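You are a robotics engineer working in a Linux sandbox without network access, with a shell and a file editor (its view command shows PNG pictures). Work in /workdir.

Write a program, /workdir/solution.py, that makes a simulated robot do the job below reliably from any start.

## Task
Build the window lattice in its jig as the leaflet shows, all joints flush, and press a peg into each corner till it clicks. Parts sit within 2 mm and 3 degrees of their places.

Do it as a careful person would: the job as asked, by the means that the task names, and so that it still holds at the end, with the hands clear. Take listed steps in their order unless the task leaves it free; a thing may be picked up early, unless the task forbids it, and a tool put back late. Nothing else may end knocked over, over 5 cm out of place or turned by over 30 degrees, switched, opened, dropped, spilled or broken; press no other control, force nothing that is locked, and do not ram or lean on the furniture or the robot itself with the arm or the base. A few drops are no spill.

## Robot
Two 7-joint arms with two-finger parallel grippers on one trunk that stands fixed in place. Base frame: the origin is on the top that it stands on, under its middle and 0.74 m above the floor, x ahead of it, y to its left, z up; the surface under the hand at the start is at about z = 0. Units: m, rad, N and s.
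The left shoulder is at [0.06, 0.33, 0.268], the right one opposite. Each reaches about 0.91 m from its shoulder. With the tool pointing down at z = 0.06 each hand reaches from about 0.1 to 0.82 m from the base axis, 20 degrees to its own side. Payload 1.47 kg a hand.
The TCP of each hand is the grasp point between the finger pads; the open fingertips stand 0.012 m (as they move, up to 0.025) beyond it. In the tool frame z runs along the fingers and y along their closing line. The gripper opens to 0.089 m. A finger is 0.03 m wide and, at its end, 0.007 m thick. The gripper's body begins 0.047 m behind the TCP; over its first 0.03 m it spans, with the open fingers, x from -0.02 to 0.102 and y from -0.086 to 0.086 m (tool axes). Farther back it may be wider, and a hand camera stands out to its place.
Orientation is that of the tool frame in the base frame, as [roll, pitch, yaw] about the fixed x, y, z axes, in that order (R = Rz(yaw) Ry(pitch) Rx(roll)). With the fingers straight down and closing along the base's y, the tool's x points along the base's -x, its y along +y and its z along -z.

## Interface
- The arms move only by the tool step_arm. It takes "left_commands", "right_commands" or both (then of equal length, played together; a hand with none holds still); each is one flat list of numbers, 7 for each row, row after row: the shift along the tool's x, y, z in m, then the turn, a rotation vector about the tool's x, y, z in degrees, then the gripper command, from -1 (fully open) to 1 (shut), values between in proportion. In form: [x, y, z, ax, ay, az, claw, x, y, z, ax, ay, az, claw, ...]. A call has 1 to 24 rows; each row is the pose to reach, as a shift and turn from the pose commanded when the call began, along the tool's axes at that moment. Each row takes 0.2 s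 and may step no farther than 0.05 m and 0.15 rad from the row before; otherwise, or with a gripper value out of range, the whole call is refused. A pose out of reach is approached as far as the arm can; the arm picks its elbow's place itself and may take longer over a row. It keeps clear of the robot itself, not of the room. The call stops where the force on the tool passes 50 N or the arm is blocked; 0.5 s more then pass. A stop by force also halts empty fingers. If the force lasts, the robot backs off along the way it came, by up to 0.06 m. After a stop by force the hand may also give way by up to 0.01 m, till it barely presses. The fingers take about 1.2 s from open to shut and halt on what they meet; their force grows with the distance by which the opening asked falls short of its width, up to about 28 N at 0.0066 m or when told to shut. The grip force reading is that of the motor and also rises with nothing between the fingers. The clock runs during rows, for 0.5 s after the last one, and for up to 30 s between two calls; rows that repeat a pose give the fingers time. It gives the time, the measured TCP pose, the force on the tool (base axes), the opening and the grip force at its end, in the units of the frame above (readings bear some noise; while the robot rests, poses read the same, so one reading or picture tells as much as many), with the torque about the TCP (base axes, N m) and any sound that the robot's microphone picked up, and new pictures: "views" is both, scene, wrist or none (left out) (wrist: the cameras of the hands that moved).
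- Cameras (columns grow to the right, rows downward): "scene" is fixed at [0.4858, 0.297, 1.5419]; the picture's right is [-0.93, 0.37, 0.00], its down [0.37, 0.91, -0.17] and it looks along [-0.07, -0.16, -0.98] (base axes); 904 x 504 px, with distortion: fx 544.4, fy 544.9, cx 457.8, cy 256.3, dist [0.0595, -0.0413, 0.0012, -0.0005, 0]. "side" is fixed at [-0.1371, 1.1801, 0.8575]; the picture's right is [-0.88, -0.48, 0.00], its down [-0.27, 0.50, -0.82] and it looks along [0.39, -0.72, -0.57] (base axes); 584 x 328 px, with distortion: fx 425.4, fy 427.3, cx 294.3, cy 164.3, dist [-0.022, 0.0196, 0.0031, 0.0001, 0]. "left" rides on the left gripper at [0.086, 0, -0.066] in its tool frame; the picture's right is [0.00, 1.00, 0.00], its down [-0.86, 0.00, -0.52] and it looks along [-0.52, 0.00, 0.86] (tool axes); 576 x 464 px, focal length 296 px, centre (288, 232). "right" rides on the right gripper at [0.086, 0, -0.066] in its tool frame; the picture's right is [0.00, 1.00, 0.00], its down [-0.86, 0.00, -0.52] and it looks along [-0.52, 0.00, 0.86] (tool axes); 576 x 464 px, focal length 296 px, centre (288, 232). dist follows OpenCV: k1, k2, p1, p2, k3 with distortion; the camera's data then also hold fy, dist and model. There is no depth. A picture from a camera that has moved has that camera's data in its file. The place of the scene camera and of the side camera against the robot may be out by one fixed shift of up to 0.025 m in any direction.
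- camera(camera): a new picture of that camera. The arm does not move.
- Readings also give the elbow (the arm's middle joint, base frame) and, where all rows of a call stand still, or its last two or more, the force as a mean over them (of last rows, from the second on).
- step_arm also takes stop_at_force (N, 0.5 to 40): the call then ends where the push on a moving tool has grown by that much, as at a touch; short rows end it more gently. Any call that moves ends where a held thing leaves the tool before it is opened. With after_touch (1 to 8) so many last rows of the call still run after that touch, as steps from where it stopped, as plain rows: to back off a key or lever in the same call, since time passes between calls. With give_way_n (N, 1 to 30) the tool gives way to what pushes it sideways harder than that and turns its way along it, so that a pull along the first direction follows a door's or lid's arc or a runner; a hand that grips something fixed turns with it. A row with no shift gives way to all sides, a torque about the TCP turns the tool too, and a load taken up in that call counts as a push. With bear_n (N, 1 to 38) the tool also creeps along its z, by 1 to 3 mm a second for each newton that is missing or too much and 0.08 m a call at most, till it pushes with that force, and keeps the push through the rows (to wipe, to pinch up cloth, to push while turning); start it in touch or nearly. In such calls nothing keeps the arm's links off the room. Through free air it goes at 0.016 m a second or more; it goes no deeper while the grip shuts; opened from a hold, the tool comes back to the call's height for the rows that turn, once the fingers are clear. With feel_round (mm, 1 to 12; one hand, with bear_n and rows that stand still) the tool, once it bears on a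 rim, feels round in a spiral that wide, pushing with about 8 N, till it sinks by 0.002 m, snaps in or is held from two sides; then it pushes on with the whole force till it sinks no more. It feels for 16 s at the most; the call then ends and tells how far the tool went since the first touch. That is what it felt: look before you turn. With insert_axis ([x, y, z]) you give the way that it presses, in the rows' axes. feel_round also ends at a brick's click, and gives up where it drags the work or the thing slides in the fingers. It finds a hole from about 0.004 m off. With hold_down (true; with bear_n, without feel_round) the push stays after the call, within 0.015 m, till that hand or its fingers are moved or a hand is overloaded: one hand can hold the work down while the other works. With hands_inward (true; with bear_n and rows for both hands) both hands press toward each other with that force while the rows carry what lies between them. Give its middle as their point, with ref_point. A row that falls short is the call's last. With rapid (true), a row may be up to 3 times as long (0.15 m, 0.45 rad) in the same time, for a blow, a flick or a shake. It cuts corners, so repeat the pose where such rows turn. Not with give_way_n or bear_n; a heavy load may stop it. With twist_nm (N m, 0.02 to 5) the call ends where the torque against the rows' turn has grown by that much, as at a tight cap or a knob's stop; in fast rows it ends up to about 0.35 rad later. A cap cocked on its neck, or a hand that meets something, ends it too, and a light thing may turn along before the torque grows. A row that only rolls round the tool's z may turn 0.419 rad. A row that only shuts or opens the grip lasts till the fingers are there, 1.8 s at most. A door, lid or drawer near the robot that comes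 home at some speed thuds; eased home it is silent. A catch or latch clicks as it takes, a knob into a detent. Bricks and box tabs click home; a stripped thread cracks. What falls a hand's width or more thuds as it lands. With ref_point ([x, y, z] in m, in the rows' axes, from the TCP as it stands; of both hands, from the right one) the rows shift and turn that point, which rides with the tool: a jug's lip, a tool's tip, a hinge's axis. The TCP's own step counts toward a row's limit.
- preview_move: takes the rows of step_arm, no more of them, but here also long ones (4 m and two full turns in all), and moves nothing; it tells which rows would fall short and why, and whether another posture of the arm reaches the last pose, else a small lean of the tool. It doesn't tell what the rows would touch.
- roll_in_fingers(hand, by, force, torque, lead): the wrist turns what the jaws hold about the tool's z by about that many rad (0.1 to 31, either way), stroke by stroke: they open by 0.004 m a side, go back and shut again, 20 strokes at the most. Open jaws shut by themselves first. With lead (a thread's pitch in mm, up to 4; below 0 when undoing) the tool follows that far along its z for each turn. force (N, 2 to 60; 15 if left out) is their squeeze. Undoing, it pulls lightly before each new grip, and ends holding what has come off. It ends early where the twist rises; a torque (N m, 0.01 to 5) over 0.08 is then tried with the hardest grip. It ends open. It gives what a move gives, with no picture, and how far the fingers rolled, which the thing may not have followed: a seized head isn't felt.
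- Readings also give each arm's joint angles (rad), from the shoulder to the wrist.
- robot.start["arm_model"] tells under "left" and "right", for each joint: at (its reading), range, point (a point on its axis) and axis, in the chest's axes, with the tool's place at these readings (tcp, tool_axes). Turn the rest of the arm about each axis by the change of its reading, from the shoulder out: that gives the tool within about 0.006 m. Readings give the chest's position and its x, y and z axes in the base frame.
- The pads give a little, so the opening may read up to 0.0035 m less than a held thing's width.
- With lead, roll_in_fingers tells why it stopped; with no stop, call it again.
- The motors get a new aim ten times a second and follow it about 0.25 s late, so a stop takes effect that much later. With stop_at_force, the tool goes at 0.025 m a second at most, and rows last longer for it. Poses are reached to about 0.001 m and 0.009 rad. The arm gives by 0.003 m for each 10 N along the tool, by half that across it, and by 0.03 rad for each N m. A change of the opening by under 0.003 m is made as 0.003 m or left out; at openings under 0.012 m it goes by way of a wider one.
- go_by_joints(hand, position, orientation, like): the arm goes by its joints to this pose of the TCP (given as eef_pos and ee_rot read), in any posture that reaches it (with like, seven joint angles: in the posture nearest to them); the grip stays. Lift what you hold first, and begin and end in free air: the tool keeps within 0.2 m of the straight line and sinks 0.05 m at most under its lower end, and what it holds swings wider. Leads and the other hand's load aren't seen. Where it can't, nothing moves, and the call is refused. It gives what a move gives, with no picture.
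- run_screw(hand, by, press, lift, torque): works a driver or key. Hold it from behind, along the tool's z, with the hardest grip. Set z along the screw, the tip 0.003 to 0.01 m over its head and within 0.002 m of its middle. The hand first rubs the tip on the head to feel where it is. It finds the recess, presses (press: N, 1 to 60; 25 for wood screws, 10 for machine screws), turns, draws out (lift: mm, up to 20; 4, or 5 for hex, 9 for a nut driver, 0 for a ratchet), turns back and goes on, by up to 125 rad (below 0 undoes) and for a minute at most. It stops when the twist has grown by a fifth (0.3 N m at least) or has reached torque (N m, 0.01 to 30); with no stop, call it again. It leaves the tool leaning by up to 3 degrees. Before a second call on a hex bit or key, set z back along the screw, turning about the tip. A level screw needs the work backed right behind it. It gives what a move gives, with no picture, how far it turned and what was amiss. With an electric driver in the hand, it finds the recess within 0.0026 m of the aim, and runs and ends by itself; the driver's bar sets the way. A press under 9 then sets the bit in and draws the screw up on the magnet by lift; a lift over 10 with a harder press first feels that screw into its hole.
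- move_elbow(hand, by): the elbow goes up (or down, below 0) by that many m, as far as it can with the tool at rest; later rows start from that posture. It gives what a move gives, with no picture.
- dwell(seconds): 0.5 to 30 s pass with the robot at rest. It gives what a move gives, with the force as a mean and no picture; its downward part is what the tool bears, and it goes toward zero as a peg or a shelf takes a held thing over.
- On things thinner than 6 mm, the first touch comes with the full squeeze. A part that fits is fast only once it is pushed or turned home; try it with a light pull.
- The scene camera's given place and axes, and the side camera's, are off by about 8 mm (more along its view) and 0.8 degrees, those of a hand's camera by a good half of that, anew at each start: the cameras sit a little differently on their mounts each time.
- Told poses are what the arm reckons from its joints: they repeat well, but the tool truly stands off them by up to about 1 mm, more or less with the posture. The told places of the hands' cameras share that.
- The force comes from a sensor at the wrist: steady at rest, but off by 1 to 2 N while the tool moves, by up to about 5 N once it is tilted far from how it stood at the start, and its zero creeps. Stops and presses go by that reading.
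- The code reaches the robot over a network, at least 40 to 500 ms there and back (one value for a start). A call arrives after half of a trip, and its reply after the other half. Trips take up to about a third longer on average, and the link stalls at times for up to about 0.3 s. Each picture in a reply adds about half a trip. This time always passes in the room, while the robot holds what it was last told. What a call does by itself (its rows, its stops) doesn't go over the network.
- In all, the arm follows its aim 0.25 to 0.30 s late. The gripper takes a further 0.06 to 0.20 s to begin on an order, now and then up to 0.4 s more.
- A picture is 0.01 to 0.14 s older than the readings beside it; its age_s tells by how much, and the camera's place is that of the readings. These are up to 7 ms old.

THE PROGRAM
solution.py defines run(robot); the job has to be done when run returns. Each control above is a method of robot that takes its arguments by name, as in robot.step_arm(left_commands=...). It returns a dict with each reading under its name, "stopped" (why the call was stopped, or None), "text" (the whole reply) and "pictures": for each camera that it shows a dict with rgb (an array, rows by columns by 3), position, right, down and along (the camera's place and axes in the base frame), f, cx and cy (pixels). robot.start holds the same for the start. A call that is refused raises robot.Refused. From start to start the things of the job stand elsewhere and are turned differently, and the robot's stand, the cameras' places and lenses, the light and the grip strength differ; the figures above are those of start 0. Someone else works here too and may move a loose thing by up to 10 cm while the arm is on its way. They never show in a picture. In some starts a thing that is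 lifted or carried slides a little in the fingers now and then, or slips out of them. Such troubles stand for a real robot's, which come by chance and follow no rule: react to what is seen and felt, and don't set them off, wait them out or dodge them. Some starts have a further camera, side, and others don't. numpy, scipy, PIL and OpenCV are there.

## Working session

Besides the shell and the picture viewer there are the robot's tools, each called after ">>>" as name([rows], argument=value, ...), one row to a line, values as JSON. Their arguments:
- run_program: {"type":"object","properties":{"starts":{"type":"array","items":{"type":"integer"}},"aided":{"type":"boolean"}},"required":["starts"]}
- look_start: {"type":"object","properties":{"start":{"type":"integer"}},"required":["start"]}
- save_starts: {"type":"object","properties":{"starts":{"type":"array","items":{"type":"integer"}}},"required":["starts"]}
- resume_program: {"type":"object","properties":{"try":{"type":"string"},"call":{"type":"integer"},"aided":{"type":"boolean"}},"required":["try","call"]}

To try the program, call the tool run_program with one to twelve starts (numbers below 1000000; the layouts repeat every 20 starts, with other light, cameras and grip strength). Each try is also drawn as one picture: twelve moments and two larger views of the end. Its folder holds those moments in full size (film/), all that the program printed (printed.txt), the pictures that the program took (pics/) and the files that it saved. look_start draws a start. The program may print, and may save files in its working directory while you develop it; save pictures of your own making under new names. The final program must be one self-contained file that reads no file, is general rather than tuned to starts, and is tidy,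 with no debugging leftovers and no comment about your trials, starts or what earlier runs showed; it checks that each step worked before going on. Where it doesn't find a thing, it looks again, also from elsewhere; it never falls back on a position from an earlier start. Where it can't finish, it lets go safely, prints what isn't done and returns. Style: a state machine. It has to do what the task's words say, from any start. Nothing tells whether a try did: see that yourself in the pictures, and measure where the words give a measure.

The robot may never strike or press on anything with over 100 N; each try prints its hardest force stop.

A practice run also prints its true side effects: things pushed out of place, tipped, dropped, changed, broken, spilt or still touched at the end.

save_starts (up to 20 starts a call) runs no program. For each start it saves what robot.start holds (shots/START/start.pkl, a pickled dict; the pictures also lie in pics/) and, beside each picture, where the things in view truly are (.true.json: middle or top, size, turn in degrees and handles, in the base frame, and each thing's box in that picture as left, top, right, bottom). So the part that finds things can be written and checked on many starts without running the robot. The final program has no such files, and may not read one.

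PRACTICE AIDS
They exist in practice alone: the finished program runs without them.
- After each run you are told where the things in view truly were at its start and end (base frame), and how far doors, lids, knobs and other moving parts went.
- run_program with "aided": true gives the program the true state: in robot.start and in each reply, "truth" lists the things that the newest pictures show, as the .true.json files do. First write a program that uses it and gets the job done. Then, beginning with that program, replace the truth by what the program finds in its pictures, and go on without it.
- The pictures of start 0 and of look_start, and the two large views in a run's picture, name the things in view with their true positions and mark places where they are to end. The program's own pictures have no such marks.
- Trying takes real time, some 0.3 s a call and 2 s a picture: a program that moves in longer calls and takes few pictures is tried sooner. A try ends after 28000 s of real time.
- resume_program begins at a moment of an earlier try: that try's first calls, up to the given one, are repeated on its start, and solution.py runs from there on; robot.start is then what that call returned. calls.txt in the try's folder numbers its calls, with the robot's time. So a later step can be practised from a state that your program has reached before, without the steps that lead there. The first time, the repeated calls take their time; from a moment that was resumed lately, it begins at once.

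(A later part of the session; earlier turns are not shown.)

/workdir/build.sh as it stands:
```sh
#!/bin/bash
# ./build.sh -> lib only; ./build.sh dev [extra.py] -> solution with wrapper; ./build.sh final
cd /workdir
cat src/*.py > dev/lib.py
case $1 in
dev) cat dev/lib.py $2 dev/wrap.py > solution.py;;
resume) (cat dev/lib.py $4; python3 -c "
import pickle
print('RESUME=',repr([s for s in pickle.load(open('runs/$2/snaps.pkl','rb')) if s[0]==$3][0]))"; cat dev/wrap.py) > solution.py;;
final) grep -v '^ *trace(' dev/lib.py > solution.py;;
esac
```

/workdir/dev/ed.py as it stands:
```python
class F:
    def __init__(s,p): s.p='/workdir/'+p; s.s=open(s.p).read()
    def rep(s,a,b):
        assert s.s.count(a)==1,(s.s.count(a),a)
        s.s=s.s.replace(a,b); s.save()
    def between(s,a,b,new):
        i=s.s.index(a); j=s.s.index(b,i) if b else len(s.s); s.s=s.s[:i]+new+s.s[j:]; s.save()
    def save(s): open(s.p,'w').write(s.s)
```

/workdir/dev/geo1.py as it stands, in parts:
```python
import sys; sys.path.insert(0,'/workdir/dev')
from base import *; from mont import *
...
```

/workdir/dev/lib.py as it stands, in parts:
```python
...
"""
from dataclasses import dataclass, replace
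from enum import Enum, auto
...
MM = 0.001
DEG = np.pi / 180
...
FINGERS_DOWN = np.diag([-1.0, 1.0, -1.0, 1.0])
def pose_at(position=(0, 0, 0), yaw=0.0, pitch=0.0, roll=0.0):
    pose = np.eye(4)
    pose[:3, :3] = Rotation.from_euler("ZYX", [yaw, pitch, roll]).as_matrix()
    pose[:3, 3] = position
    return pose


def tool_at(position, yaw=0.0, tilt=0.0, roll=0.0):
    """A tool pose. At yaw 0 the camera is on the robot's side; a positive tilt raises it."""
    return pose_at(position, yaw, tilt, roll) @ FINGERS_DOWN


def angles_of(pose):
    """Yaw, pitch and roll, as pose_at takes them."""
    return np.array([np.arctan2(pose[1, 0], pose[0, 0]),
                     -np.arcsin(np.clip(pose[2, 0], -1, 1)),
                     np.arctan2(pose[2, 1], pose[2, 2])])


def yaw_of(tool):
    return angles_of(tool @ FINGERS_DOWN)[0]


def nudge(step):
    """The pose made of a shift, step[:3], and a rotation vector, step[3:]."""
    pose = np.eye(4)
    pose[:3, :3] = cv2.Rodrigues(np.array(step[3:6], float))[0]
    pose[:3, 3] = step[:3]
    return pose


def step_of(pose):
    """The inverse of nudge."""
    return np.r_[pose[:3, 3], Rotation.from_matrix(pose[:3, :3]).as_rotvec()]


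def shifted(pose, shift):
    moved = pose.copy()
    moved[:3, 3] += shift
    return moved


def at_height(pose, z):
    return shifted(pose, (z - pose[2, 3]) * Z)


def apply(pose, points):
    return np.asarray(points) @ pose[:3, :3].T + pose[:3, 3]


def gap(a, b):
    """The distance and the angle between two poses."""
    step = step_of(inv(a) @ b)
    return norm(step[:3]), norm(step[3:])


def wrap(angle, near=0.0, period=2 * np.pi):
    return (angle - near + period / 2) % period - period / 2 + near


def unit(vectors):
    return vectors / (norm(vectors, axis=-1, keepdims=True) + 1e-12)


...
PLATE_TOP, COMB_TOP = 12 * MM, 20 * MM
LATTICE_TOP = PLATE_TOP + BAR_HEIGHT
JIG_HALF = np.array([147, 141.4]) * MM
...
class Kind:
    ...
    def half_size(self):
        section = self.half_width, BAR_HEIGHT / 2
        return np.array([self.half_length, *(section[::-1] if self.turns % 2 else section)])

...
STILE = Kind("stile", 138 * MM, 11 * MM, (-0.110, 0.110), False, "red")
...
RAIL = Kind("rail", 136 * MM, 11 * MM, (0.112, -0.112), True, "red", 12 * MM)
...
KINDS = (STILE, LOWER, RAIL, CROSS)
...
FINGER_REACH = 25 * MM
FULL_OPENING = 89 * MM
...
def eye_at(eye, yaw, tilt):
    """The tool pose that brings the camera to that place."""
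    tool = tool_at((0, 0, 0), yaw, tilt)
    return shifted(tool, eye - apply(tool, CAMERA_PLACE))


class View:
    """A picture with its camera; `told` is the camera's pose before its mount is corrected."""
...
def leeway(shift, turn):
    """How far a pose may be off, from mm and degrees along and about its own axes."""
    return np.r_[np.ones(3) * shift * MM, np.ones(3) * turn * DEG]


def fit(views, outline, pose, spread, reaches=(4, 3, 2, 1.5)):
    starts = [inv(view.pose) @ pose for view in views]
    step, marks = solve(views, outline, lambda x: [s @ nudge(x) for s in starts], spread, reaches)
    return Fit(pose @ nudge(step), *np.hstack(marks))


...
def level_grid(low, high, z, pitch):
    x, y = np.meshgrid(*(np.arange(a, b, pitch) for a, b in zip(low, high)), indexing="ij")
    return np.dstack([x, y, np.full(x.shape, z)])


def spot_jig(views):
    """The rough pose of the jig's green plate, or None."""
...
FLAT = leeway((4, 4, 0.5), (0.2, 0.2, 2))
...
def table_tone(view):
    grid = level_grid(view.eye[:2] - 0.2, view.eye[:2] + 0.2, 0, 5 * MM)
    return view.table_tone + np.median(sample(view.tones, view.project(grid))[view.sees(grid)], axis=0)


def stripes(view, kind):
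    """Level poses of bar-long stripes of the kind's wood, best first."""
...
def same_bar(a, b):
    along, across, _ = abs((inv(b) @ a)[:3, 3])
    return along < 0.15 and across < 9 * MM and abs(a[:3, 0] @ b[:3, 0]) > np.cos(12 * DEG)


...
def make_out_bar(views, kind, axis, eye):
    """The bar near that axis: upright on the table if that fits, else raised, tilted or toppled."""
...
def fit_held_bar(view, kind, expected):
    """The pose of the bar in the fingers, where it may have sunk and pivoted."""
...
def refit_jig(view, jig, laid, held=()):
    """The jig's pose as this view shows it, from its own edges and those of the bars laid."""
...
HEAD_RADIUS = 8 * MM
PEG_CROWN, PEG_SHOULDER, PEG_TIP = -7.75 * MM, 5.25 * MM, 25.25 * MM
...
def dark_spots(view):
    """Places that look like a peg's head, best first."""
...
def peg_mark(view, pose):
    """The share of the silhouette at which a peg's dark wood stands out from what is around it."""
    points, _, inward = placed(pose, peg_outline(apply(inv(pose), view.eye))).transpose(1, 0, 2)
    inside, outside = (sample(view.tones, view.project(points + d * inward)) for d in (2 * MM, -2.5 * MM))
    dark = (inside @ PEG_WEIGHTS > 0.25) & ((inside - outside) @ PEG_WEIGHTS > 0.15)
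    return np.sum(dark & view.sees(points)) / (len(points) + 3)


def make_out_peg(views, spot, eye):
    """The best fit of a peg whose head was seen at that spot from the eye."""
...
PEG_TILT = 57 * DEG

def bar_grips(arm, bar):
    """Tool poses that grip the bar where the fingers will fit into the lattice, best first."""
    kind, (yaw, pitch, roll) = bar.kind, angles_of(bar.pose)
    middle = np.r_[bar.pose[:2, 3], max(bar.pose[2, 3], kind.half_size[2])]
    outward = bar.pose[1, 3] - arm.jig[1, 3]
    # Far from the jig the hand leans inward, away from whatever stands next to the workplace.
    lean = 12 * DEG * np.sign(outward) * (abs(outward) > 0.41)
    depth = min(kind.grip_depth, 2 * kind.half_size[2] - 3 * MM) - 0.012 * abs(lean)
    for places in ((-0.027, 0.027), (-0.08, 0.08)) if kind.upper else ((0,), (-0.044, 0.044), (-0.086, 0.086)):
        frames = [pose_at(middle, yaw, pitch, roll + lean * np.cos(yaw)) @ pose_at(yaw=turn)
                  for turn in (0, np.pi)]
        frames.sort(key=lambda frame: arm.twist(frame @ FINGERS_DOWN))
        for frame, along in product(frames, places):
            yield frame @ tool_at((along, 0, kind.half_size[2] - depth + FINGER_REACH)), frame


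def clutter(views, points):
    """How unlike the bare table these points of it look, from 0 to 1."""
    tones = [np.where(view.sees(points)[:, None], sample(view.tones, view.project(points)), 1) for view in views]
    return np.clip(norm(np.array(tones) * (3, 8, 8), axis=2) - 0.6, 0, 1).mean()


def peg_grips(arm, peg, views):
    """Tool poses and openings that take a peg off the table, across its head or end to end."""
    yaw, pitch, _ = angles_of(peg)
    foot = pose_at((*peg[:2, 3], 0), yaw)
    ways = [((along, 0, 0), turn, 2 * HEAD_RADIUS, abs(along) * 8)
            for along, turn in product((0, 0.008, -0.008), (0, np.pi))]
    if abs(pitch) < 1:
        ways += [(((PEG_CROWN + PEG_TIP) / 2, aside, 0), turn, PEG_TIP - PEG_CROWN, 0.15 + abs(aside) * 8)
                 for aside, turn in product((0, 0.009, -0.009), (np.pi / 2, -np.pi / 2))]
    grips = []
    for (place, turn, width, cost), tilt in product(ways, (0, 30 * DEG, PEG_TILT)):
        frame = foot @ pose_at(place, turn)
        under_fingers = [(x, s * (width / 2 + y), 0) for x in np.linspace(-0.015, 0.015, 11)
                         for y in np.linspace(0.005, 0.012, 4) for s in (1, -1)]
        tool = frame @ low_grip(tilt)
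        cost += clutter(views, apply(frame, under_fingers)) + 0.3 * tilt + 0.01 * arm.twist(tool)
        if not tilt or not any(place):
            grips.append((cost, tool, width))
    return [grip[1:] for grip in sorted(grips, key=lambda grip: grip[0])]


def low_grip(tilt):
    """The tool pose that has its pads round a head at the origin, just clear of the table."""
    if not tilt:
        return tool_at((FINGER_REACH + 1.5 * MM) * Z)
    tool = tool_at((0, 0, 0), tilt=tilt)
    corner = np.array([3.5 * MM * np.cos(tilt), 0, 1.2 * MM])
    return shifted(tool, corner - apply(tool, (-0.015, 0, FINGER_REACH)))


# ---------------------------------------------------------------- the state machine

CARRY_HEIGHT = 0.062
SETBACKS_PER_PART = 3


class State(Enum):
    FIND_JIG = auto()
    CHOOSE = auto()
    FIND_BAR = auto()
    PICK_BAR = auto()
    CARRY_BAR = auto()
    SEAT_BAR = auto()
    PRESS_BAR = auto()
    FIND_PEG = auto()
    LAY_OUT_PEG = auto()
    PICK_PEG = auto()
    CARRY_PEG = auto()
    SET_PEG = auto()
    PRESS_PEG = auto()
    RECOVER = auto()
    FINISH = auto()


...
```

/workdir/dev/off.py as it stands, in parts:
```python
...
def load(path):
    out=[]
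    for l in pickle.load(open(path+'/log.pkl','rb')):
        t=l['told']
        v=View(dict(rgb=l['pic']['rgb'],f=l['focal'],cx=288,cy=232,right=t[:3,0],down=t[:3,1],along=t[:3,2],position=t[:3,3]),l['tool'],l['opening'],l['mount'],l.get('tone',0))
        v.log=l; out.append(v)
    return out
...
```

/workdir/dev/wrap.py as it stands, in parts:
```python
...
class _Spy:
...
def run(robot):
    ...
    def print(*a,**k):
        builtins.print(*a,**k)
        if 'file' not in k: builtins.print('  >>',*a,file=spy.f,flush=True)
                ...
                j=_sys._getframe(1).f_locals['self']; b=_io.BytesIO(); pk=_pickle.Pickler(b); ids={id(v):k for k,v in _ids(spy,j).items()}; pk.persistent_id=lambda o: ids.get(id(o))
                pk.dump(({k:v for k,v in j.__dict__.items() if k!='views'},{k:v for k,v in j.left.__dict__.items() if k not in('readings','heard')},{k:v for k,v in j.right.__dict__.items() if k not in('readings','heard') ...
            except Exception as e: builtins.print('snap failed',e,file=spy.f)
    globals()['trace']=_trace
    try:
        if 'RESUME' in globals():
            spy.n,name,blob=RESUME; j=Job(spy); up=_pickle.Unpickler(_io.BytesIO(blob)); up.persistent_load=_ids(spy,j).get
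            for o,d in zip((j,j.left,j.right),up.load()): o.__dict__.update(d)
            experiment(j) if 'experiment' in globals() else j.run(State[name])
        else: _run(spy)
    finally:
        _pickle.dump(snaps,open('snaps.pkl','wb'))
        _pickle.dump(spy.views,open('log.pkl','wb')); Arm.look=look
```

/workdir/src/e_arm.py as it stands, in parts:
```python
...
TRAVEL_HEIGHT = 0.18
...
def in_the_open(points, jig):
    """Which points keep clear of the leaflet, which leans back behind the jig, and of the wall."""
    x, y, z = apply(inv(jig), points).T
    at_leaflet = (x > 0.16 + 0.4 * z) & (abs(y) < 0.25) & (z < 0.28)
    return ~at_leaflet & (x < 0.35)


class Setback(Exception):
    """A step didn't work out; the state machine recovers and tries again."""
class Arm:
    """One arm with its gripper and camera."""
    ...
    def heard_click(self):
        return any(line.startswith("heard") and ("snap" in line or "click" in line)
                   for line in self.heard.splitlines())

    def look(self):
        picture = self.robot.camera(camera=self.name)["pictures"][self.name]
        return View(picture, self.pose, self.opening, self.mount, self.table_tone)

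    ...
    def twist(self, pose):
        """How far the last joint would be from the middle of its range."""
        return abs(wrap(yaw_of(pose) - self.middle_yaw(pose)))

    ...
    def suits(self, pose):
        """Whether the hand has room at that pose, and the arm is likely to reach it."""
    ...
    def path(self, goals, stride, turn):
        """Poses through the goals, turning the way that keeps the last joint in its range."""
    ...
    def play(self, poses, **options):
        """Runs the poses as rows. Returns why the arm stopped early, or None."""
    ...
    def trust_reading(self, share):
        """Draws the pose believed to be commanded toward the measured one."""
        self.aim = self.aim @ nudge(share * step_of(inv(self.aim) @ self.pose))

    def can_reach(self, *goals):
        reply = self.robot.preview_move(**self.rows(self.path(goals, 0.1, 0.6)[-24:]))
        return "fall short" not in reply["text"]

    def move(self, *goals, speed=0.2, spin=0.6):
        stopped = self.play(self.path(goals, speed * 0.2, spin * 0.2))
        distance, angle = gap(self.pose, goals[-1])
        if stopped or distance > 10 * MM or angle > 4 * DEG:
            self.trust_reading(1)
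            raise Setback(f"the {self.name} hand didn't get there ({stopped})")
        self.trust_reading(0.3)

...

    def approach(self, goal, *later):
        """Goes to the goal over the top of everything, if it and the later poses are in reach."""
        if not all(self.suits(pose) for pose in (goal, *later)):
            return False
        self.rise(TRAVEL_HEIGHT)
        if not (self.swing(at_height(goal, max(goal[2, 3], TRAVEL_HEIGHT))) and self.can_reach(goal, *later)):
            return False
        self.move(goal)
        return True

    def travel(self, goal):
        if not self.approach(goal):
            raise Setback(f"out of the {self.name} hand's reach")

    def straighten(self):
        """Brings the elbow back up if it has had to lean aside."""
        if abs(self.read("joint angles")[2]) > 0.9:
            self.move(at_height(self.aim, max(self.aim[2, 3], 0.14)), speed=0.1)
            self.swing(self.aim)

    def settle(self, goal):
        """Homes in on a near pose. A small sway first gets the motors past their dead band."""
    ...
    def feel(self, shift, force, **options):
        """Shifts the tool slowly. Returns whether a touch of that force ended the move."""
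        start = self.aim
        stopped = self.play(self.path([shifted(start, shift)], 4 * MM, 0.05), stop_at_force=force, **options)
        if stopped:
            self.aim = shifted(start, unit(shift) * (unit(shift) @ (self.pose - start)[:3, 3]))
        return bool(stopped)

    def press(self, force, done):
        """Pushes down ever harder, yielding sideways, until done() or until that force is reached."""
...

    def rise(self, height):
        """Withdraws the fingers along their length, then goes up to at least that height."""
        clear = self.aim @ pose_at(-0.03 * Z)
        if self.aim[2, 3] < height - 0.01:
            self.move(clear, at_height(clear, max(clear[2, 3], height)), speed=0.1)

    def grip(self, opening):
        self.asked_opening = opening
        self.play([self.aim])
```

```bash
cd /workdir && python3 - <<'E'
import sys; sys.path.insert(0,'dev')
from ed import F
f=F('src/e_arm.py')
f.between("    def rise(","    def grip(",'''    def rise(self, height):
        """Withdraws the fingers along their length, then goes up to that height, or as far as it can."""
        clear = self.aim @ pose_at(-0.03 * Z)
        if self.aim[2, 3] < height - 0.01:
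            with suppress(Setback):
                self.move(clear, at_height(clear, max(clear[2, 3], height)), speed=0.12)

''')
f.rep('''        if not all(self.suits(pose) for pose in (goal, *later)):
            return False
        self.rise(TRAVEL_HEIGHT)
''','''        if not all(self.suits(pose) for pose in (goal, *later)):
            return False
        self.rise(TRAVEL_HEIGHT)
        self.asked_opening = opening
''')
f.rep("def approach(self, goal, *later):","def approach(self, goal, *later, opening=FULL_OPENING):")
F('src/a_head.py').rep("from dataclasses","from contextlib import suppress\nfrom dataclasses")

f=F('src/f_grips.py')
f.between("def bar_grips","def clutter",'''def grip_places(kind):
    """Where along a bar the fingers will fit into the lattice, in groups, best first.

    A toppled bar is taken toward one end, which leaves room for the other hand.
    """
    if kind.turns:
        return (-0.075,), (-0.1,)
    return ((-0.027, 0.027), (-0.08, 0.08)) if kind.upper else ((0,), (-0.044, 0.044), (-0.086, 0.086))


def grip_on(kind, along, spare=0.0):
    """The tool's pose in the frame of a bar that it grips from above."""
    top = kind.half_size[2]
    return tool_at((along, 0, max(top - kind.grip_depth, 3 * MM - top) + spare + FINGER_REACH))


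def bar_grips(arm, bar):
    """Tool poses that grip the bar, each with the pose that the bar then takes, best first."""
    kind, (yaw, pitch, roll) = bar.kind, angles_of(bar.pose)
    middle = np.r_[bar.pose[:2, 3], max(bar.pose[2, 3], kind.half_size[2])]
    outward = middle[1] - arm.jig[1, 3]
    # Far from the jig the hand leans inward, away from whatever stands next to the workplace.
    lean = 12 * DEG * np.sign(outward) * (abs(outward) > 0.41)
    frames = [pose_at(middle, yaw, pitch, roll + lean * np.cos(yaw)) @ pose_at(yaw=turn) for turn in (0, np.pi)]
    for places in grip_places(kind):
        for frame, along in product(sorted(frames, key=lambda f: arm.twist(f @ FINGERS_DOWN)), places):
            yield frame @ grip_on(kind, along, 0.012 * abs(lean)), frames[0]


''')
f.between("def peg_grips",None,'''def low_grip(tilt):
    """The tool pose that has its pads round a head that lies on the origin, just clear of the ground."""
    if not tilt:
        return tool_at((FINGER_REACH + 1.5 * MM) * Z)
    tool = tool_at((0, 0, 0), tilt=tilt)
    corner = np.array([np.sign(tilt) * 8 * MM * np.cos(tilt) ** 2, 0, 1.2 * MM])
    return shifted(tool, corner - apply(tool, (-0.015 * np.sign(tilt), 0, FINGER_REACH)))


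def peg_grips(arm, peg, views):
    """Tool poses that take a peg across its head or end to end, each with that width, best first."""
    yaw, pitch, _ = angles_of(peg)
    ground = max(peg[2, 3] - HEAD_RADIUS, 0) * (peg[2, 3] > 15 * MM)
    if abs(pitch) > 80 * DEG:
        yaw, ways = 0, [((0, 0, 0), turn * DEG, 2 * HEAD_RADIUS, 0) for turn in range(0, 360, 45)]
    else:
        ways = [((along, 0, 0), turn, 2 * HEAD_RADIUS, abs(along) * 8)
                for along, turn in product((0, 0.008, -0.008), (0, np.pi))]
        ways += [(((PEG_CROWN + PEG_TIP) / 2, aside, 0), turn, PEG_TIP - PEG_CROWN, abs(aside) * 8)
                 for aside, turn in product((0, 0.009, -0.009), (np.pi / 2, -np.pi / 2))]
    grips = []
    for (place, turn, width, off_centre), tilt in product(ways, (0, 30 * DEG, -22 * DEG, PEG_TILT)):
        frame = pose_at((*peg[:2, 3], ground), yaw) @ pose_at(place, turn)
        tool = frame @ low_grip(tilt)
        beneath = [(x, s * (width / 2 + y), 0) for x in np.linspace(-0.015, 0.015, 11)
                   for y in np.linspace(0.005, 0.012, 4) for s in (1, -1)]
        cost = (clutter(views, apply(frame, beneath)) * (not ground) + off_centre + 9 * width
                + max(0.3 * tilt, -0.6 * tilt) + 0.01 * arm.twist(tool))
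        if not (tilt and off_centre):
            grips.append((cost, tool, width))
    return [grip[1:] for grip in sorted(grips, key=lambda grip: grip[0])]
''')
F('src/a_head.py').rep('''def nudge(step):''','''def tilt_of(tool):
    return angles_of(tool @ FINGERS_DOWN)[1]


def nudge(step):''')
E
cat > src/g_job.py <<'E'


# ---------------------------------------------------------------- the state machine

CARRY_HEIGHT = 0.062
SETBACKS_PER_PART = 8


class State(Enum):
    FIND_JIG = auto()
    CALIBRATE = auto()
    CHOOSE = auto()
    FIND_BAR = auto()
    PICK_BAR = auto()
    TURN_BAR = auto()
    CARRY_BAR = auto()
    SEAT_BAR = auto()
    PRESS_BAR = auto()
    FIND_PEG = auto()
    LAY_OUT_PEG = auto()
    CHECK_PEG = auto()
    PICK_PEG = auto()
    CARRY_PEG = auto()
    SET_PEG = auto()
    PRESS_PEG = auto()
    RECOVER = auto()
    FINISH = auto()


class Job:
    """Each state has a method of its name, which returns the next state or raises Setback."""

    def __init__(self, robot):
        self.robot = robot
        readings = dict(robot.start)
        self.left, self.right = (Arm(robot, name, readings) for name in ("left", "right"))
        self.arm = self.left
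        self.state = State.FIND_JIG
        self.centre = (self.left.pose + self.right.pose)[:3, 3] * (0.5, 0.5, 0)
        self.bars_to_lay = [(kind, offset) for kind in KINDS for offset in kind.seats]
        self.laid = []
        self.corners_to_peg = list(product(STILE.seats, RAIL.seats))
        self.part = None  # the Sighting of the part in work
        self.views = []  # the close views of it
        self.held = None  # its pose in the tool's frame while it is gripped
        self.goal = None  # a bar's seat in the jig's frame
        self.bench = None  # where pegs are laid out
        self.tried = []  # poses of parts and grips that have come to nothing
        self.setbacks = 0

    def run(self):
        while self.state is not None:
            trace("STATE", self.state.name)
            try:
                self.state = getattr(self, self.state.name.lower())()
            except (Setback, self.robot.Refused) as setback:
                print(f"{self.state.name}: {setback}")
                self.setbacks += 1
                self.state = State.FINISH if self.state is State.RECOVER else State.RECOVER

    @property
    def kind(self):
        return self.bars_to_lay[0][0]

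    @property
    def corner(self):
        y, x = self.corners_to_peg[0]
        return np.array([x, y, LATTICE_TOP])

    def use(self, arm):
        if arm is not self.arm:
            self.arm.park()
            self.arm = arm

    def survey(self, aside):
        """A view from high up, that far to the arm's side of the jig."""
        side = self.arm.side
        eye = (0.35 + 0.03 * (self.setbacks % 3), self.centre[1] + side * aside, 0.45)
        self.arm.travel(eye_at(eye, side * 90 * DEG, 22 * DEG))
        return self.arm.look()

    def look_closely(self, target, height, yaws):
        """Takes two views of the target, apart along the first yaw that is in reach, if any is."""
        arm = self.arm
        toward_room = X * np.sign(self.centre[0] + 0.03 - target[0])
        for retreat, yaw in product((0, 0.04, 0.08, 0.12), yaws):
            above = pose_at(target * (1, 1, 0) + retreat * toward_room, yaw)
            first, second = (eye_at(apply(above, (height * out, 0, height)), yaw, tilt * DEG)
                             for out, tilt in ((0.18, 33), (-0.22, 15)))
            if arm.approach(first, second):
                self.views = [arm.look()]
                arm.move(second)
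                self.views.append(arm.look())
                return True
        return False

    def tries_at(self, pose):
        return sum(np.less(gap(pose, other), (6 * MM, 15 * DEG)).all() for other in self.tried)

    def check_grip(self, width):
        if abs(self.arm.opening - width) > 3.5 * MM:
            raise Setback("the fingers don't hold the part")

    def let_go(self):
        self.arm.grip(self.arm.opening + 7 * MM)
        self.arm.trust_reading(1)
        self.held = None

    def part_done(self):
        self.setbacks, self.tried = 0, []
        return State.CHOOSE

    # the jig

    def find_jig(self):
        if self.setbacks:
            views = [self.survey(aside) for aside in (0.25, 0)]
        else:
            views = [View(picture) for picture in self.robot.start["pictures"].values()]
        rough = spot_jig(views)
        if rough is None:
            raise Setback("the jig wasn't found")
        self.centre = rough[:3, 3]
        return State.CALIBRATE

    def calibrate(self):
        """One arm looks at the jig from four sides and touches its plate."""
        self.use(self.right if self.right.jig is None else self.left)
        arm, views = self.arm, []
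        arm.table_tone = table_tone(self.survey(0.33))
        height = 0.3 + 0.015 * (self.setbacks % 4)
        for yaw, tilt, aside in ((0, 20, 0.05), (90, 20, 0), (180, 15, 0.09), (180, 15, -0.09)):
            yaw, tilt = arm.side * yaw * DEG, tilt * DEG
            arm.travel(eye_at(apply(pose_at(self.centre, yaw), (-0.05, arm.side * aside, height)), yaw, tilt))
            views.append(arm.look())
        result = calibrate(views)
        if result is None:
            raise Setback("the jig wasn't made out")
        mount, jig = result
        trace("jig", jig[:3, 3] / MM, angles_of(jig) / DEG, "mount", step_of(mount) / MM)
        arm.grip(0)
        arm.move(jig @ tool_at((0, 0, PLATE_TOP + FINGER_REACH + 0.01), np.pi))
        if not arm.feel(-0.02 * Z, 4):
            raise Setback("the jig's plate wasn't felt")
        error = arm.pose[2, 3] - PLATE_TOP - FINGER_REACH
        trace("height error", error / MM)
        arm.height_error += error
        arm.aim = shifted(arm.aim, -error * Z)
        arm.mount, arm.jig, self.centre = mount, jig, jig[:3, 3]
        return self.part_done()

    def choose(self):
        if self.left.jig is None:
            return State.FIND_JIG if self.setbacks else State.CALIBRATE
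        if self.bars_to_lay:
            self.use(self.right if self.kind.upper else self.left)
            return State.FIND_BAR
        if self.corners_to_peg:
            self.use(self.left)
            return State.FIND_PEG
        return State.FINISH

    # the bars

    def is_built_in(self, pose):
        """Whether a bar seen at that pose is one that was laid, or one of the jig's combs."""
        pose = inv(self.arm.jig) @ pose
        fixed = [kind.seat(offset) for kind, offset in self.laid] + [RAIL.seat(s * 0.138) for s in (1, -1)]
        return any(same_bar(pose, other) for other in fixed) and pose[2, 3] < LATTICE_TOP

    def find_bar(self):
        """Finds the loose bar nearest to the jig. After a setback, it may lie on the jig itself."""
        arm, kind = self.arm, self.kind
        searches = [(0.4, 0.08)] * bool(self.setbacks) + list(product((0.7, 0.4), (0.33, 0.48)))
        for least, aside in searches:
            view = self.survey(aside)
            bars = [make_out_bar([view], kind, stripe, view.eye) for stripe in stripes(view, kind)
                    if in_the_open(apply(stripe, [-0.04 * X, 0.04 * X]), arm.jig).any()]
            trace("survey", *(f"{bar.pose[:3, 3] / MM} {bar.mark:.2f}/{bar.kind.turns}" for bar in bars))
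            bars = [bar for bar in bars if bar.mark > least and not self.is_built_in(bar.pose)]
            for bar in sorted(bars, key=lambda bar: abs(bar.pose[1, 3] - self.centre[1])):
                yaw = wrap(angles_of(bar.pose)[0] + 90 * DEG, arm.side * 110 * DEG, np.pi)
                if self.look_closely(bar.pose[:3, 3], 0.275, (yaw, yaw + np.pi)):
                    self.part = make_out_bar(self.views, kind, bar.pose, view.eye)
                    trace("fine", self.part.pose[:3, 3] / MM, angles_of(self.part.pose) / DEG, self.part.mark, self.part.kind.turns)
                    if self.part.mark > 0.6 and not self.is_built_in(self.part.pose):
                        return State.PICK_BAR
        raise Setback(f"no {kind.name} was found")

    def pick_bar(self):
        arm, kind = self.arm, self.part.kind
        width = 2 * kind.half_size[1]
        for grip, bar in sorted(bar_grips(arm, self.part), key=lambda option: self.tries_at(option[0])):
            above, near = (grip @ pose_at(-distance * Z) for distance in (0.09, 0.025))
            if arm.approach(above, grip, opening=width + 9 * MM + 0.015 * gap(bar, self.part.pose)[1]):
                break
        else:
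            raise Setback(f"the {kind.name} is out of reach")
        self.tried.append(grip)
        if arm.feel(0.065 * grip[:3, 2], 4):
            raise Setback(f"something is in the way above the {kind.name}")
        check = fit([arm.look()], kind.outline, self.part.pose, FLAT / 3, (6, 4, 3, 2))
        trace("check", step_of(inv(self.part.pose) @ check.pose) / MM, check.support)
        if check.support < 0.5:
            raise Setback(f"the {kind.name} is no longer where it was")
        arm.settle(near)
        if arm.feel(0.025 * grip[:3, 2], 4):
            if gap(arm.pose, grip)[0] > kind.grip_depth - 8 * MM:
                raise Setback(f"the fingers met something beside the {kind.name}")
            arm.move(arm.aim @ pose_at(-1.5 * MM * Z))
        arm.grip(0)
        self.held = inv(arm.pose) @ bar @ pose_at(roll=kind.turns * 90 * DEG)
        self.check_grip(width)
        self.tried.pop()
        return State.TURN_BAR if kind.turns else State.CARRY_BAR

    def turn_bar(self):
        """Gives a toppled bar a quarter turn: the hands lean apart and one passes it to the other."""
        giver, taker = self.arm, self.left if self.arm is self.right else self.right
        lean = pose_at(roll=-giver.side * 45 * DEG)
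        # The bar's top has to face the hand that takes it.
        yaw = np.pi if self.held[1, 2] * giver.side > -0.5 else 0
        level = tool_at((0, 0, 0), yaw)
        level = shifted(level, -apply(level, self.held[:3, 3]))
        place = pose_at(self.centre + (-0.01, 0, 0.11))
        take = place @ inv(lean) @ pose_at(yaw=yaw + np.pi) @ grip_on(self.kind, -0.027 if self.kind.upper else -0.044)
        giver.move(shifted(giver.aim, 0.09 * Z), shifted(place @ level, giver.side * 0.2 * Y), speed=0.1)
        giver.straighten()
        giver.move(place @ lean @ level, speed=0.1)
        if not taker.approach(take @ pose_at(-0.06 * Z), take, opening=0.05) or taker.feel(0.06 * take[:3, 2], 6):
            taker.park()
            raise Setback(f"the other hand can't take the {self.kind.name}")
        taker.grip(0)
        if taker.opening < 8 * MM:
            taker.park()
            raise Setback(f"the other hand missed the {self.kind.name}")
        self.arm, self.held = taker, inv(take) @ place @ lean @ level @ self.held
        giver.grip(0.045)
        giver.move(giver.aim @ pose_at(-0.06 * Z))
        giver.park()
        taker.move(place @ lean @ inv(place) @ take, speed=0.1)
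        return State.CARRY_BAR if self.held[2, 2] < -0.5 else State.TURN_BAR

    def carry_bar(self):
        """Carries the bar low, turns it beside the jig and brings it over its seat."""
        arm, tool = self.arm, inv(self.held)
        seats = [self.kind.seat(self.bars_to_lay[0][1]) @ pose_at(yaw=turn) for turn in (0, np.pi)]
        self.goal = min(seats, key=lambda seat: gap(arm.aim, arm.jig @ seat @ tool)[1]
                        + 0.3 * arm.twist(arm.jig @ seat @ tool) ** 2)
        lifted = shifted(arm.aim @ self.held, 0.02 * Z)
        height = max(lifted[2, 3], CARRY_HEIGHT)
        seat = at_height(arm.jig @ self.goal, CARRY_HEIGHT)
        yaw, aside = angles_of(lifted)[0], lifted[1, 3] - self.centre[1]
        abreast, beside = (self.centre + (0, y, height) for y in (aside, np.clip(aside, -0.28, 0.28)))
        way_out = [at_height(lifted, height), pose_at(abreast, *angles_of(lifted)), pose_at(beside, yaw)]
        way_in = [pose_at(beside, angles_of(seat)[0]), shifted(seat, (beside - seat[:3, 3]) * Y), seat]
        arm.move(*(bar @ tool for bar in way_out), speed=0.1)
        arm.straighten()
        arm.move(*(bar @ tool for bar in way_in), speed=0.1)
        self.check_grip(2 * self.kind.half_width)
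        return State.SEAT_BAR

    def seat_bar(self):
        arm, kind = self.arm, self.kind
        view = arm.look()
        bar = fit_held_bar(view, kind, view.tool @ self.held)
        jig = refit_jig(view, arm.jig, self.laid, [(kind, bar.pose)])
        trace("held", step_of(inv(view.tool @ self.held) @ bar.pose) / MM, bar.support, "jig", step_of(inv(arm.jig @ self.goal) @ jig.pose @ self.goal) / MM, jig.support)
        self.held = inv(view.tool) @ bar.pose
        seated = (jig.pose if jig.support > 0.6 else arm.jig) @ self.goal @ inv(self.held)
        rise = (LATTICE_TOP if kind.upper else COMB_TOP) - PLATE_TOP + 5 * MM
        arm.move(at_height(seated, arm.aim[2, 3]), shifted(seated, rise * Z), speed=0.05)
        arm.settle(shifted(seated, rise * Z))
        arm.feel(-(rise + 3 * MM) * Z, 8)
        trace("proud", step_of(inv(seated) @ arm.pose) / MM)
        if arm.pose[2, 3] - seated[2, 3] > 5.5 * MM:
            arm.play([arm.aim] * 2, bear_n=8, feel_round=6)
            trace("felt", step_of(inv(seated) @ arm.pose) / MM)
        self.let_go()
        return State.PRESS_BAR

    def press_bar(self):
        """Presses near both ends of the bar with shut fingers, and measures that it is flush."""
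        arm = self.arm
        flush = LATTICE_TOP + FINGER_REACH
        arm.rise(flush + 0.02)
        arm.asked_opening = 0
        yaw = wrap(angles_of(self.goal)[0], yaw_of(arm.aim), np.pi)
        for along in (0.082, -0.082):
            above = at_height(arm.jig @ tool_at(apply(self.goal, along * X), yaw), flush + 0.025)
            arm.move(at_height(arm.aim, above[2, 3]), above)
            arm.feel(-0.035 * Z, 15)
            if MM < arm.pose[2, 3] - flush < 9 * MM:
                arm.press(35, lambda: arm.pose[2, 3] - flush < 0.5 * MM)
            trace("pressed", (arm.pose[2, 3] - flush) / MM)
            if not -2 * MM < arm.pose[2, 3] - flush < MM:
                raise Setback(f"the {self.kind.name} isn't flush")
        self.laid.append(self.bars_to_lay.pop(0))
        return self.part_done()

    # the pegs

    def examine_peg(self, spot, eye):
        """Looks closely at a spot. Returns whether a peg is there."""
        if not self.look_closely(spot, 0.19, np.array([90, 45, 135, 180, 270, 315]) * DEG):
            return False
        self.part = make_out_peg(self.views, spot, eye)
        trace("peg", self.part.pose[:3, 3] / MM, angles_of(self.part.pose) / DEG, self.part.mark)
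        return self.part.mark > 0.7

    def choose_bench(self, view):
        """A bare place beside the jig with room for the slanted hand; the peg's tip faces the jig."""
        places = [pose_at(self.centre + (x, y, HEAD_RADIUS), -90 * DEG)
                  for x in (0.06, 0.03, 0.09, 0, -0.03, -0.06) for y in (0.23, 0.2, 0.26)]
        floor = level_grid((-0.13, -0.05), (0.04, 0.05), -HEAD_RADIUS, 4 * MM).reshape(-1, 3)
        self.bench = min(places, key=lambda place: round(clutter([view], apply(place, floor)), 2))

    def find_peg(self):
        """Finds the loose peg nearest to the jig."""
        for least, aside in product((0.82, 0.6), (0.33, 0.48, 0.08)):
            view = self.survey(aside)
            if aside == 0.33:
                self.choose_bench(view)
            pegs = [make_out_peg([view], spot, view.eye) for spot in dark_spots(view)
                    if spot[0] > 0 and in_the_open(spot, self.arm.jig)
                    and abs(spot - self.centre)[:2].max() > JIG_HALF[1]]
            pegs.sort(key=lambda peg: -peg.mark)
            trace("survey", *(f"{peg.pose[:3, 3] / MM} {peg.mark:.2f}" for peg in pegs[:6]))
            spots = [peg.pose[:3, 3] for peg in pegs[:5] if peg.mark > least]
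            for spot in sorted(spots, key=lambda s: self.tries_at(pose_at(s)) + norm(s - self.bench[:3, 3])):
                self.tried.append(pose_at(spot))
                if self.examine_peg(spot, view.eye):
                    return State.PICK_PEG if self.part.pose[2, 0] < -0.98 else State.LAY_OUT_PEG
        raise Setback("no peg was found")

    def take_peg(self, grips):
        """Closes the fingers on the peg with the first of the grips that is in reach."""
        arm = self.arm
        for grip, width in sorted(grips, key=lambda option: self.tries_at(option[0])):
            above = shifted(grip, 0.045 * Z)
            if arm.approach(above, grip, opening=width + 8 * MM):
                break
        else:
            raise Setback("the peg is out of reach")
        self.tried.append(grip)
        view = arm.look()
        check = fit([view], peg_outline, self.part.pose, leeway(1, (0.1, 0.5, 2)), (6, 4, 3, 2))
        trace("check", step_of(inv(self.part.pose) @ check.pose) / MM, check.support, peg_mark(view, check.pose))
        if peg_mark(view, check.pose) < 0.4:
            raise Setback("the peg is no longer where it was")
        arm.settle(above)
        if arm.feel(-0.045 * Z, 4):
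            if arm.pose[2, 3] - grip[2, 3] > 3 * MM:
                raise Setback("the fingers met something beside the peg")
            arm.move(shifted(arm.aim, 1.2 * MM * Z))
        arm.grip(0)
        self.held = inv(arm.pose) @ self.part.pose
        self.held[1, 3] *= width > 2 * HEAD_RADIUS
        self.check_grip(width)
        self.tried.pop()

    def lay_out_peg(self):
        """Lays the peg on the bench: the right way round, if the hand could take it from straight above."""
        arm, peg = self.arm, self.part.pose
        self.take_peg(peg_grips(arm, peg, self.views))
        tilt = PEG_TILT if peg[2, 0] > 0.9 else tilt_of(arm.aim)
        yaw = yaw_of(arm.aim) + angles_of(self.bench)[0] - angles_of(peg)[0]
        down = tool_at((0, 0, 0), yaw if abs(tilt) < 0.1 else np.sign(tilt) * 90 * DEG, tilt)
        down = shifted(down, self.bench[:3, 3] - apply(down, self.held[:3, 3]))
        lifted, above = shifted(arm.aim, 0.05 * Z), shifted(down, 0.05 * Z)
        outward = (lifted[:3, 3] - arm.shoulder) * (1, 1, 0)
        clear = shifted(lifted, unit(outward + 0.1 * X) * max(0.3 - norm(outward), 0))
        arm.move(lifted, clear, tool_at(clear[:3, 3], yaw_of(clear)), speed=0.12)
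        arm.straighten()
        arm.move(tool_at(above[:3, 3], yaw_of(above)), above, shifted(down, 0.016 * Z), speed=0.12)
        arm.feel(-0.02 * Z, 3)
        self.let_go()
        return State.CHECK_PEG

    def check_peg(self):
        if not self.examine_peg(self.bench[:3, 3], self.bench[:3, 3] + Z):
            raise Setback("the peg isn't where it was laid")
        if gap(self.part.pose, self.bench)[1] < 30 * DEG:
            return State.PICK_PEG
        self.tried.append(self.bench)
        if self.tries_at(self.bench) % 3 == 0:
            raise Setback("the peg won't lie the right way round")
        return State.LAY_OUT_PEG

    def pick_peg(self):
        """Takes the peg by its head in such a way that the hand can hold it tip down."""
        peg = self.part.pose
        if peg[2, 0] < -0.98:
            self.take_peg(peg_grips(self.arm, peg, self.views))
        else:
            grip = pose_at((*peg[:2, 3], 0), angles_of(peg)[0] + np.pi) @ low_grip(PEG_TILT)
            self.take_peg([(grip, 2 * HEAD_RADIUS)])
        return State.CARRY_PEG

    def peg_upright(self, tip, yaw):
        """The tool pose that holds the peg tip down, with its tip at that place."""
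        axis = self.held[:3, 0]
        tool = tool_at((0, 0, 0), yaw, -np.arctan2(axis[0], axis[2]))
        return shifted(tool, tip - apply(tool @ self.held, PEG_TIP * X))

    def carry_peg(self):
        """Turns the peg upright over the bench and carries it along a rail to its corner."""
        arm = self.arm
        arm.move(shifted(arm.aim, 0.06 * Z), speed=0.1)
        hole = self.corner + 0.02 * Z
        tips = [(*self.bench[:2, 3], hole[2]), *apply(arm.jig, [(hole[0], max(STILE.seats), hole[2]), hole])]
        for yaw in (90, 45, 20, 135, 180, 270):
            way = [self.peg_upright(tip, yaw * DEG) for tip in tips]
            if all(map(arm.suits, way)) and arm.can_reach(*way, shifted(way[-1], -0.035 * Z)):
                arm.move(*way, speed=0.15)
                self.check_grip(2 * HEAD_RADIUS)
                return State.SET_PEG
        raise Setback("the corner is out of reach")

    def set_peg(self):
        arm = self.arm
        view = arm.look()
        peg = fit([view], peg_outline, view.tool @ self.held, leeway((2, 0.5, 0.3), (0.1, 0.5, 0.5)), (8, 5, 3, 2))
        jig = refit_jig(view, arm.jig, self.laid)
        trace("held", step_of(inv(view.tool @ self.held) @ peg.pose) / MM, peg.support, "jig", (apply(jig.pose, self.corner) - apply(arm.jig, self.corner)) / MM, jig.support)
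        self.held = inv(view.tool) @ peg.pose
        entry = self.peg_upright(apply(jig.pose, self.corner), yaw_of(arm.aim))
        for offset in ((0, 0), (2, 0), (-2, 0), (0, 2), (0, -2), (4, 0), (-4, 0)):
            above = shifted(entry, apply(pose_at(yaw=yaw_of(entry)), (*offset, 4)) * MM)
            arm.move(at_height(arm.aim, above[2, 3]), above, speed=0.05)
            arm.settle(above)
            arm.feel(-0.015 * Z, 4)
            self.check_grip(2 * HEAD_RADIUS)
            trace("depth", offset, (entry[2, 3] - arm.pose[2, 3]) / MM)
            if entry[2, 3] - arm.pose[2, 3] > 6 * MM:
                self.let_go()
                trace("look", arm.look().opening)
                return State.PRESS_PEG
        raise Setback("the peg doesn't find its hole")

    def press_peg(self):
        """Presses on the peg's head with shut fingers till it clicks."""
        arm = self.arm
        home = apply(arm.jig, self.corner + (PEG_SHOULDER - PEG_CROWN + FINGER_REACH) * Z)
        above = tool_at(home + 0.025 * Z, yaw_of(arm.aim))
        arm.move(at_height(arm.aim, above[2, 3]), speed=0.08)
        arm.asked_opening, arm.heard = 0, ""
        arm.move(above)
        if not arm.feel(-0.03 * Z, 4):
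            raise Setback("the peg isn't in its hole")
        trace("touched", (arm.pose[2, 3] - home[2]) / MM)
        arm.press(41, arm.heard_click)
        trace("pressed", (arm.pose[2, 3] - home[2]) / MM, arm.heard_click())
        if arm.heard_click() or abs(arm.pose[2, 3] - home[2]) < MM:
            self.corners_to_peg.pop(0)
            return self.part_done()
        self.setbacks += 1
        return State.PRESS_PEG if self.setbacks < SETBACKS_PER_PART else State.FINISH

    # setbacks and the end

    def recover(self):
        """Sets down whatever is held and clears the hand, so that the part can be looked for afresh."""
        arm = self.arm
        trace("look", arm.look().opening)
        if self.held is not None:
            if arm.opening > 5 * MM:
                with suppress(Setback):
                    arm.feel(-arm.aim[2, 3] * Z, 3)
            self.let_go()
        arm.rise(TRAVEL_HEIGHT)
        trace("look", arm.look().opening)
        return State.CHOOSE if self.setbacks < SETBACKS_PER_PART else State.FINISH

    def finish(self):
        for arm in (self.arm, self.left if self.arm is self.right else self.right):
            try:
                arm.park()
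            except (Setback, self.robot.Refused) as setback:
                print(f"FINISH: {setback}")
        undone = [f"the {kind.name} at {offset / MM:+.0f} mm" for kind, offset in self.bars_to_lay]
        undone += [f"the peg at ({x / MM:+.0f}, {y / MM:+.0f}) mm" for y, x in self.corners_to_peg]
        print("Not done: " + ", ".join(undone) if undone else "The lattice is built and pegged.")


def run(robot):
    Job(robot).run()
E
python3 - <<'E'
import sys; sys.path.insert(0,'/workdir/dev')
from ed import F
F('src/e_arm.py').rep('''    def straighten(self):''','''    def park(self):
        self.travel(tool_at(self.shoulder + (0.24, self.side * 0.2, 0.08), self.side * 150 * DEG))

    def straighten(self):''')
F('dev/wrap.py').rep("j.run(State[name])","j.run()")
E
./build.sh dev; python3 - <<'E'
import sys,pickle,time; sys.path.insert(0,'/workdir/dev'); sys.path.insert(0,'/workdir')
from lib import *
import lib
np.set_printoptions(suppress=True,precision=2,linewidth=200)
class R: start=pickle.load(open('/workdir/shots/0/start.pkl','rb'))
j=Job(R); a=j.left
print([x.suits(tool_at(x.shoulder + (0.24, x.side * 0.2, 0.08), x.side * 150 * DEG)) for x in (j.left,j.right)])
for c in product((0.323,0.373),(-0.13,-0.08,0.07)):
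    a.jig=pose_at((*c,0)); j.centre=a.jig[:3,3]; j.bench=pose_at(j.centre+(0.06,0.23,0.008),-90*DEG)
    grip=pose_at((*j.bench[:2,3],0),90*DEG)@low_grip(PEG_TILT); j.held=inv(grip)@j.bench
    out=[]
    for y,x in j.corners_to_peg:
        hole=np.array([x,y,0.054]); tips = [(*j.bench[:2, 3], hole[2]), *apply(a.jig, [(hole[0], max(STILE.seats), hole[2]), hole])]
        out.append([yaw for yaw in (90,45,20,135,180,270) if all(a.suits(j.peg_upright(t,yaw*DEG)) for t in tips)])
    print(c,a.suits(grip),out)
E
sed -n 1,30p summ.py
```

```text
[np.True_, np.True_]
(0.323, -0.13) True [[20, 270], [45, 20, 270], [90, 45, 20, 270], [90, 45, 20, 135, 270]]
(0.323, -0.08) True [[45, 20, 270], [90, 45, 20, 135, 270], [90, 45, 20, 270], [90, 45, 20, 135, 270]]
(0.323, 0.07) True [[90, 45, 20, 270], [90, 45, 20, 135], [90, 45, 20, 270], [90, 45, 20, 135]]
(0.373, -0.13) True [[20, 270], [45, 20, 270], [90, 45, 20, 270], [90, 45, 20, 135, 270]]
(0.373, -0.08) True [[45, 20, 270], [90, 45, 20, 135, 270], [90, 45, 20, 270], [90, 45, 20, 135, 270]]
(0.373, 0.07) True [[90, 45, 20, 270], [90, 45, 20, 135, 270], [90, 45, 20, 270], [90, 45, 20, 135, 270]]
import json,glob,pickle,sys
def things(s):
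    out={}
    for f in glob.glob(f'shots/{s}/pics/*.true.json'):
        for t in json.load(open(f))['things']:
            out[(t['name'],tuple(t.get('centre',t.get('top',[]))))]=t
    return list(out.values())
if __name__=='__main__':
  for s in map(int,sys.argv[1:]):
    print('start',s)
    for t in sorted(things(s),key=lambda t:t['centre'][1]):
        print('  ',t['name'][:13].ljust(13),*t['centre'],'|',*t['size'],'|',t['yaw'],t['tilt'],{k:v for k,v in t.items() if k not in('name','centre','size','yaw','tilt','foot_top_z','box')} or '')
```

```bash
cd /workdir && python3 - <<'E'
import sys; sys.path.insert(0,'/workdir/dev')
from ed import F
f=F('src/g_job.py')
f.between("        # The bar's top has to face","        giver.straighten()",'''        # The bar's top has to face the hand that takes it. Upside down, it is passed twice.
        facing = round(self.held[1, 2] * giver.side)
        yaw = 0 if facing < 0 else np.pi
        along = -0.075 if not facing else -0.027 if self.kind.upper else -0.044
        level = tool_at((0, 0, 0), yaw)
        level = shifted(level, -apply(level, self.held[:3, 3]))
        place = pose_at((self.centre[0] + 0.015, 0, 0.11))
        take = place @ inv(lean) @ pose_at(yaw=yaw + np.pi) @ grip_on(self.kind, along)
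        giver.move(at_height(giver.aim, (place @ level)[2, 3]), place @ level, speed=0.1)
''')
F('dev/wrap.py').rep("            experiment(j) if","            j.state=State[name]\n            experiment(j) if")
E
./build.sh dev; cp -r src /tmp/src_015
```

```text
(no output)
```

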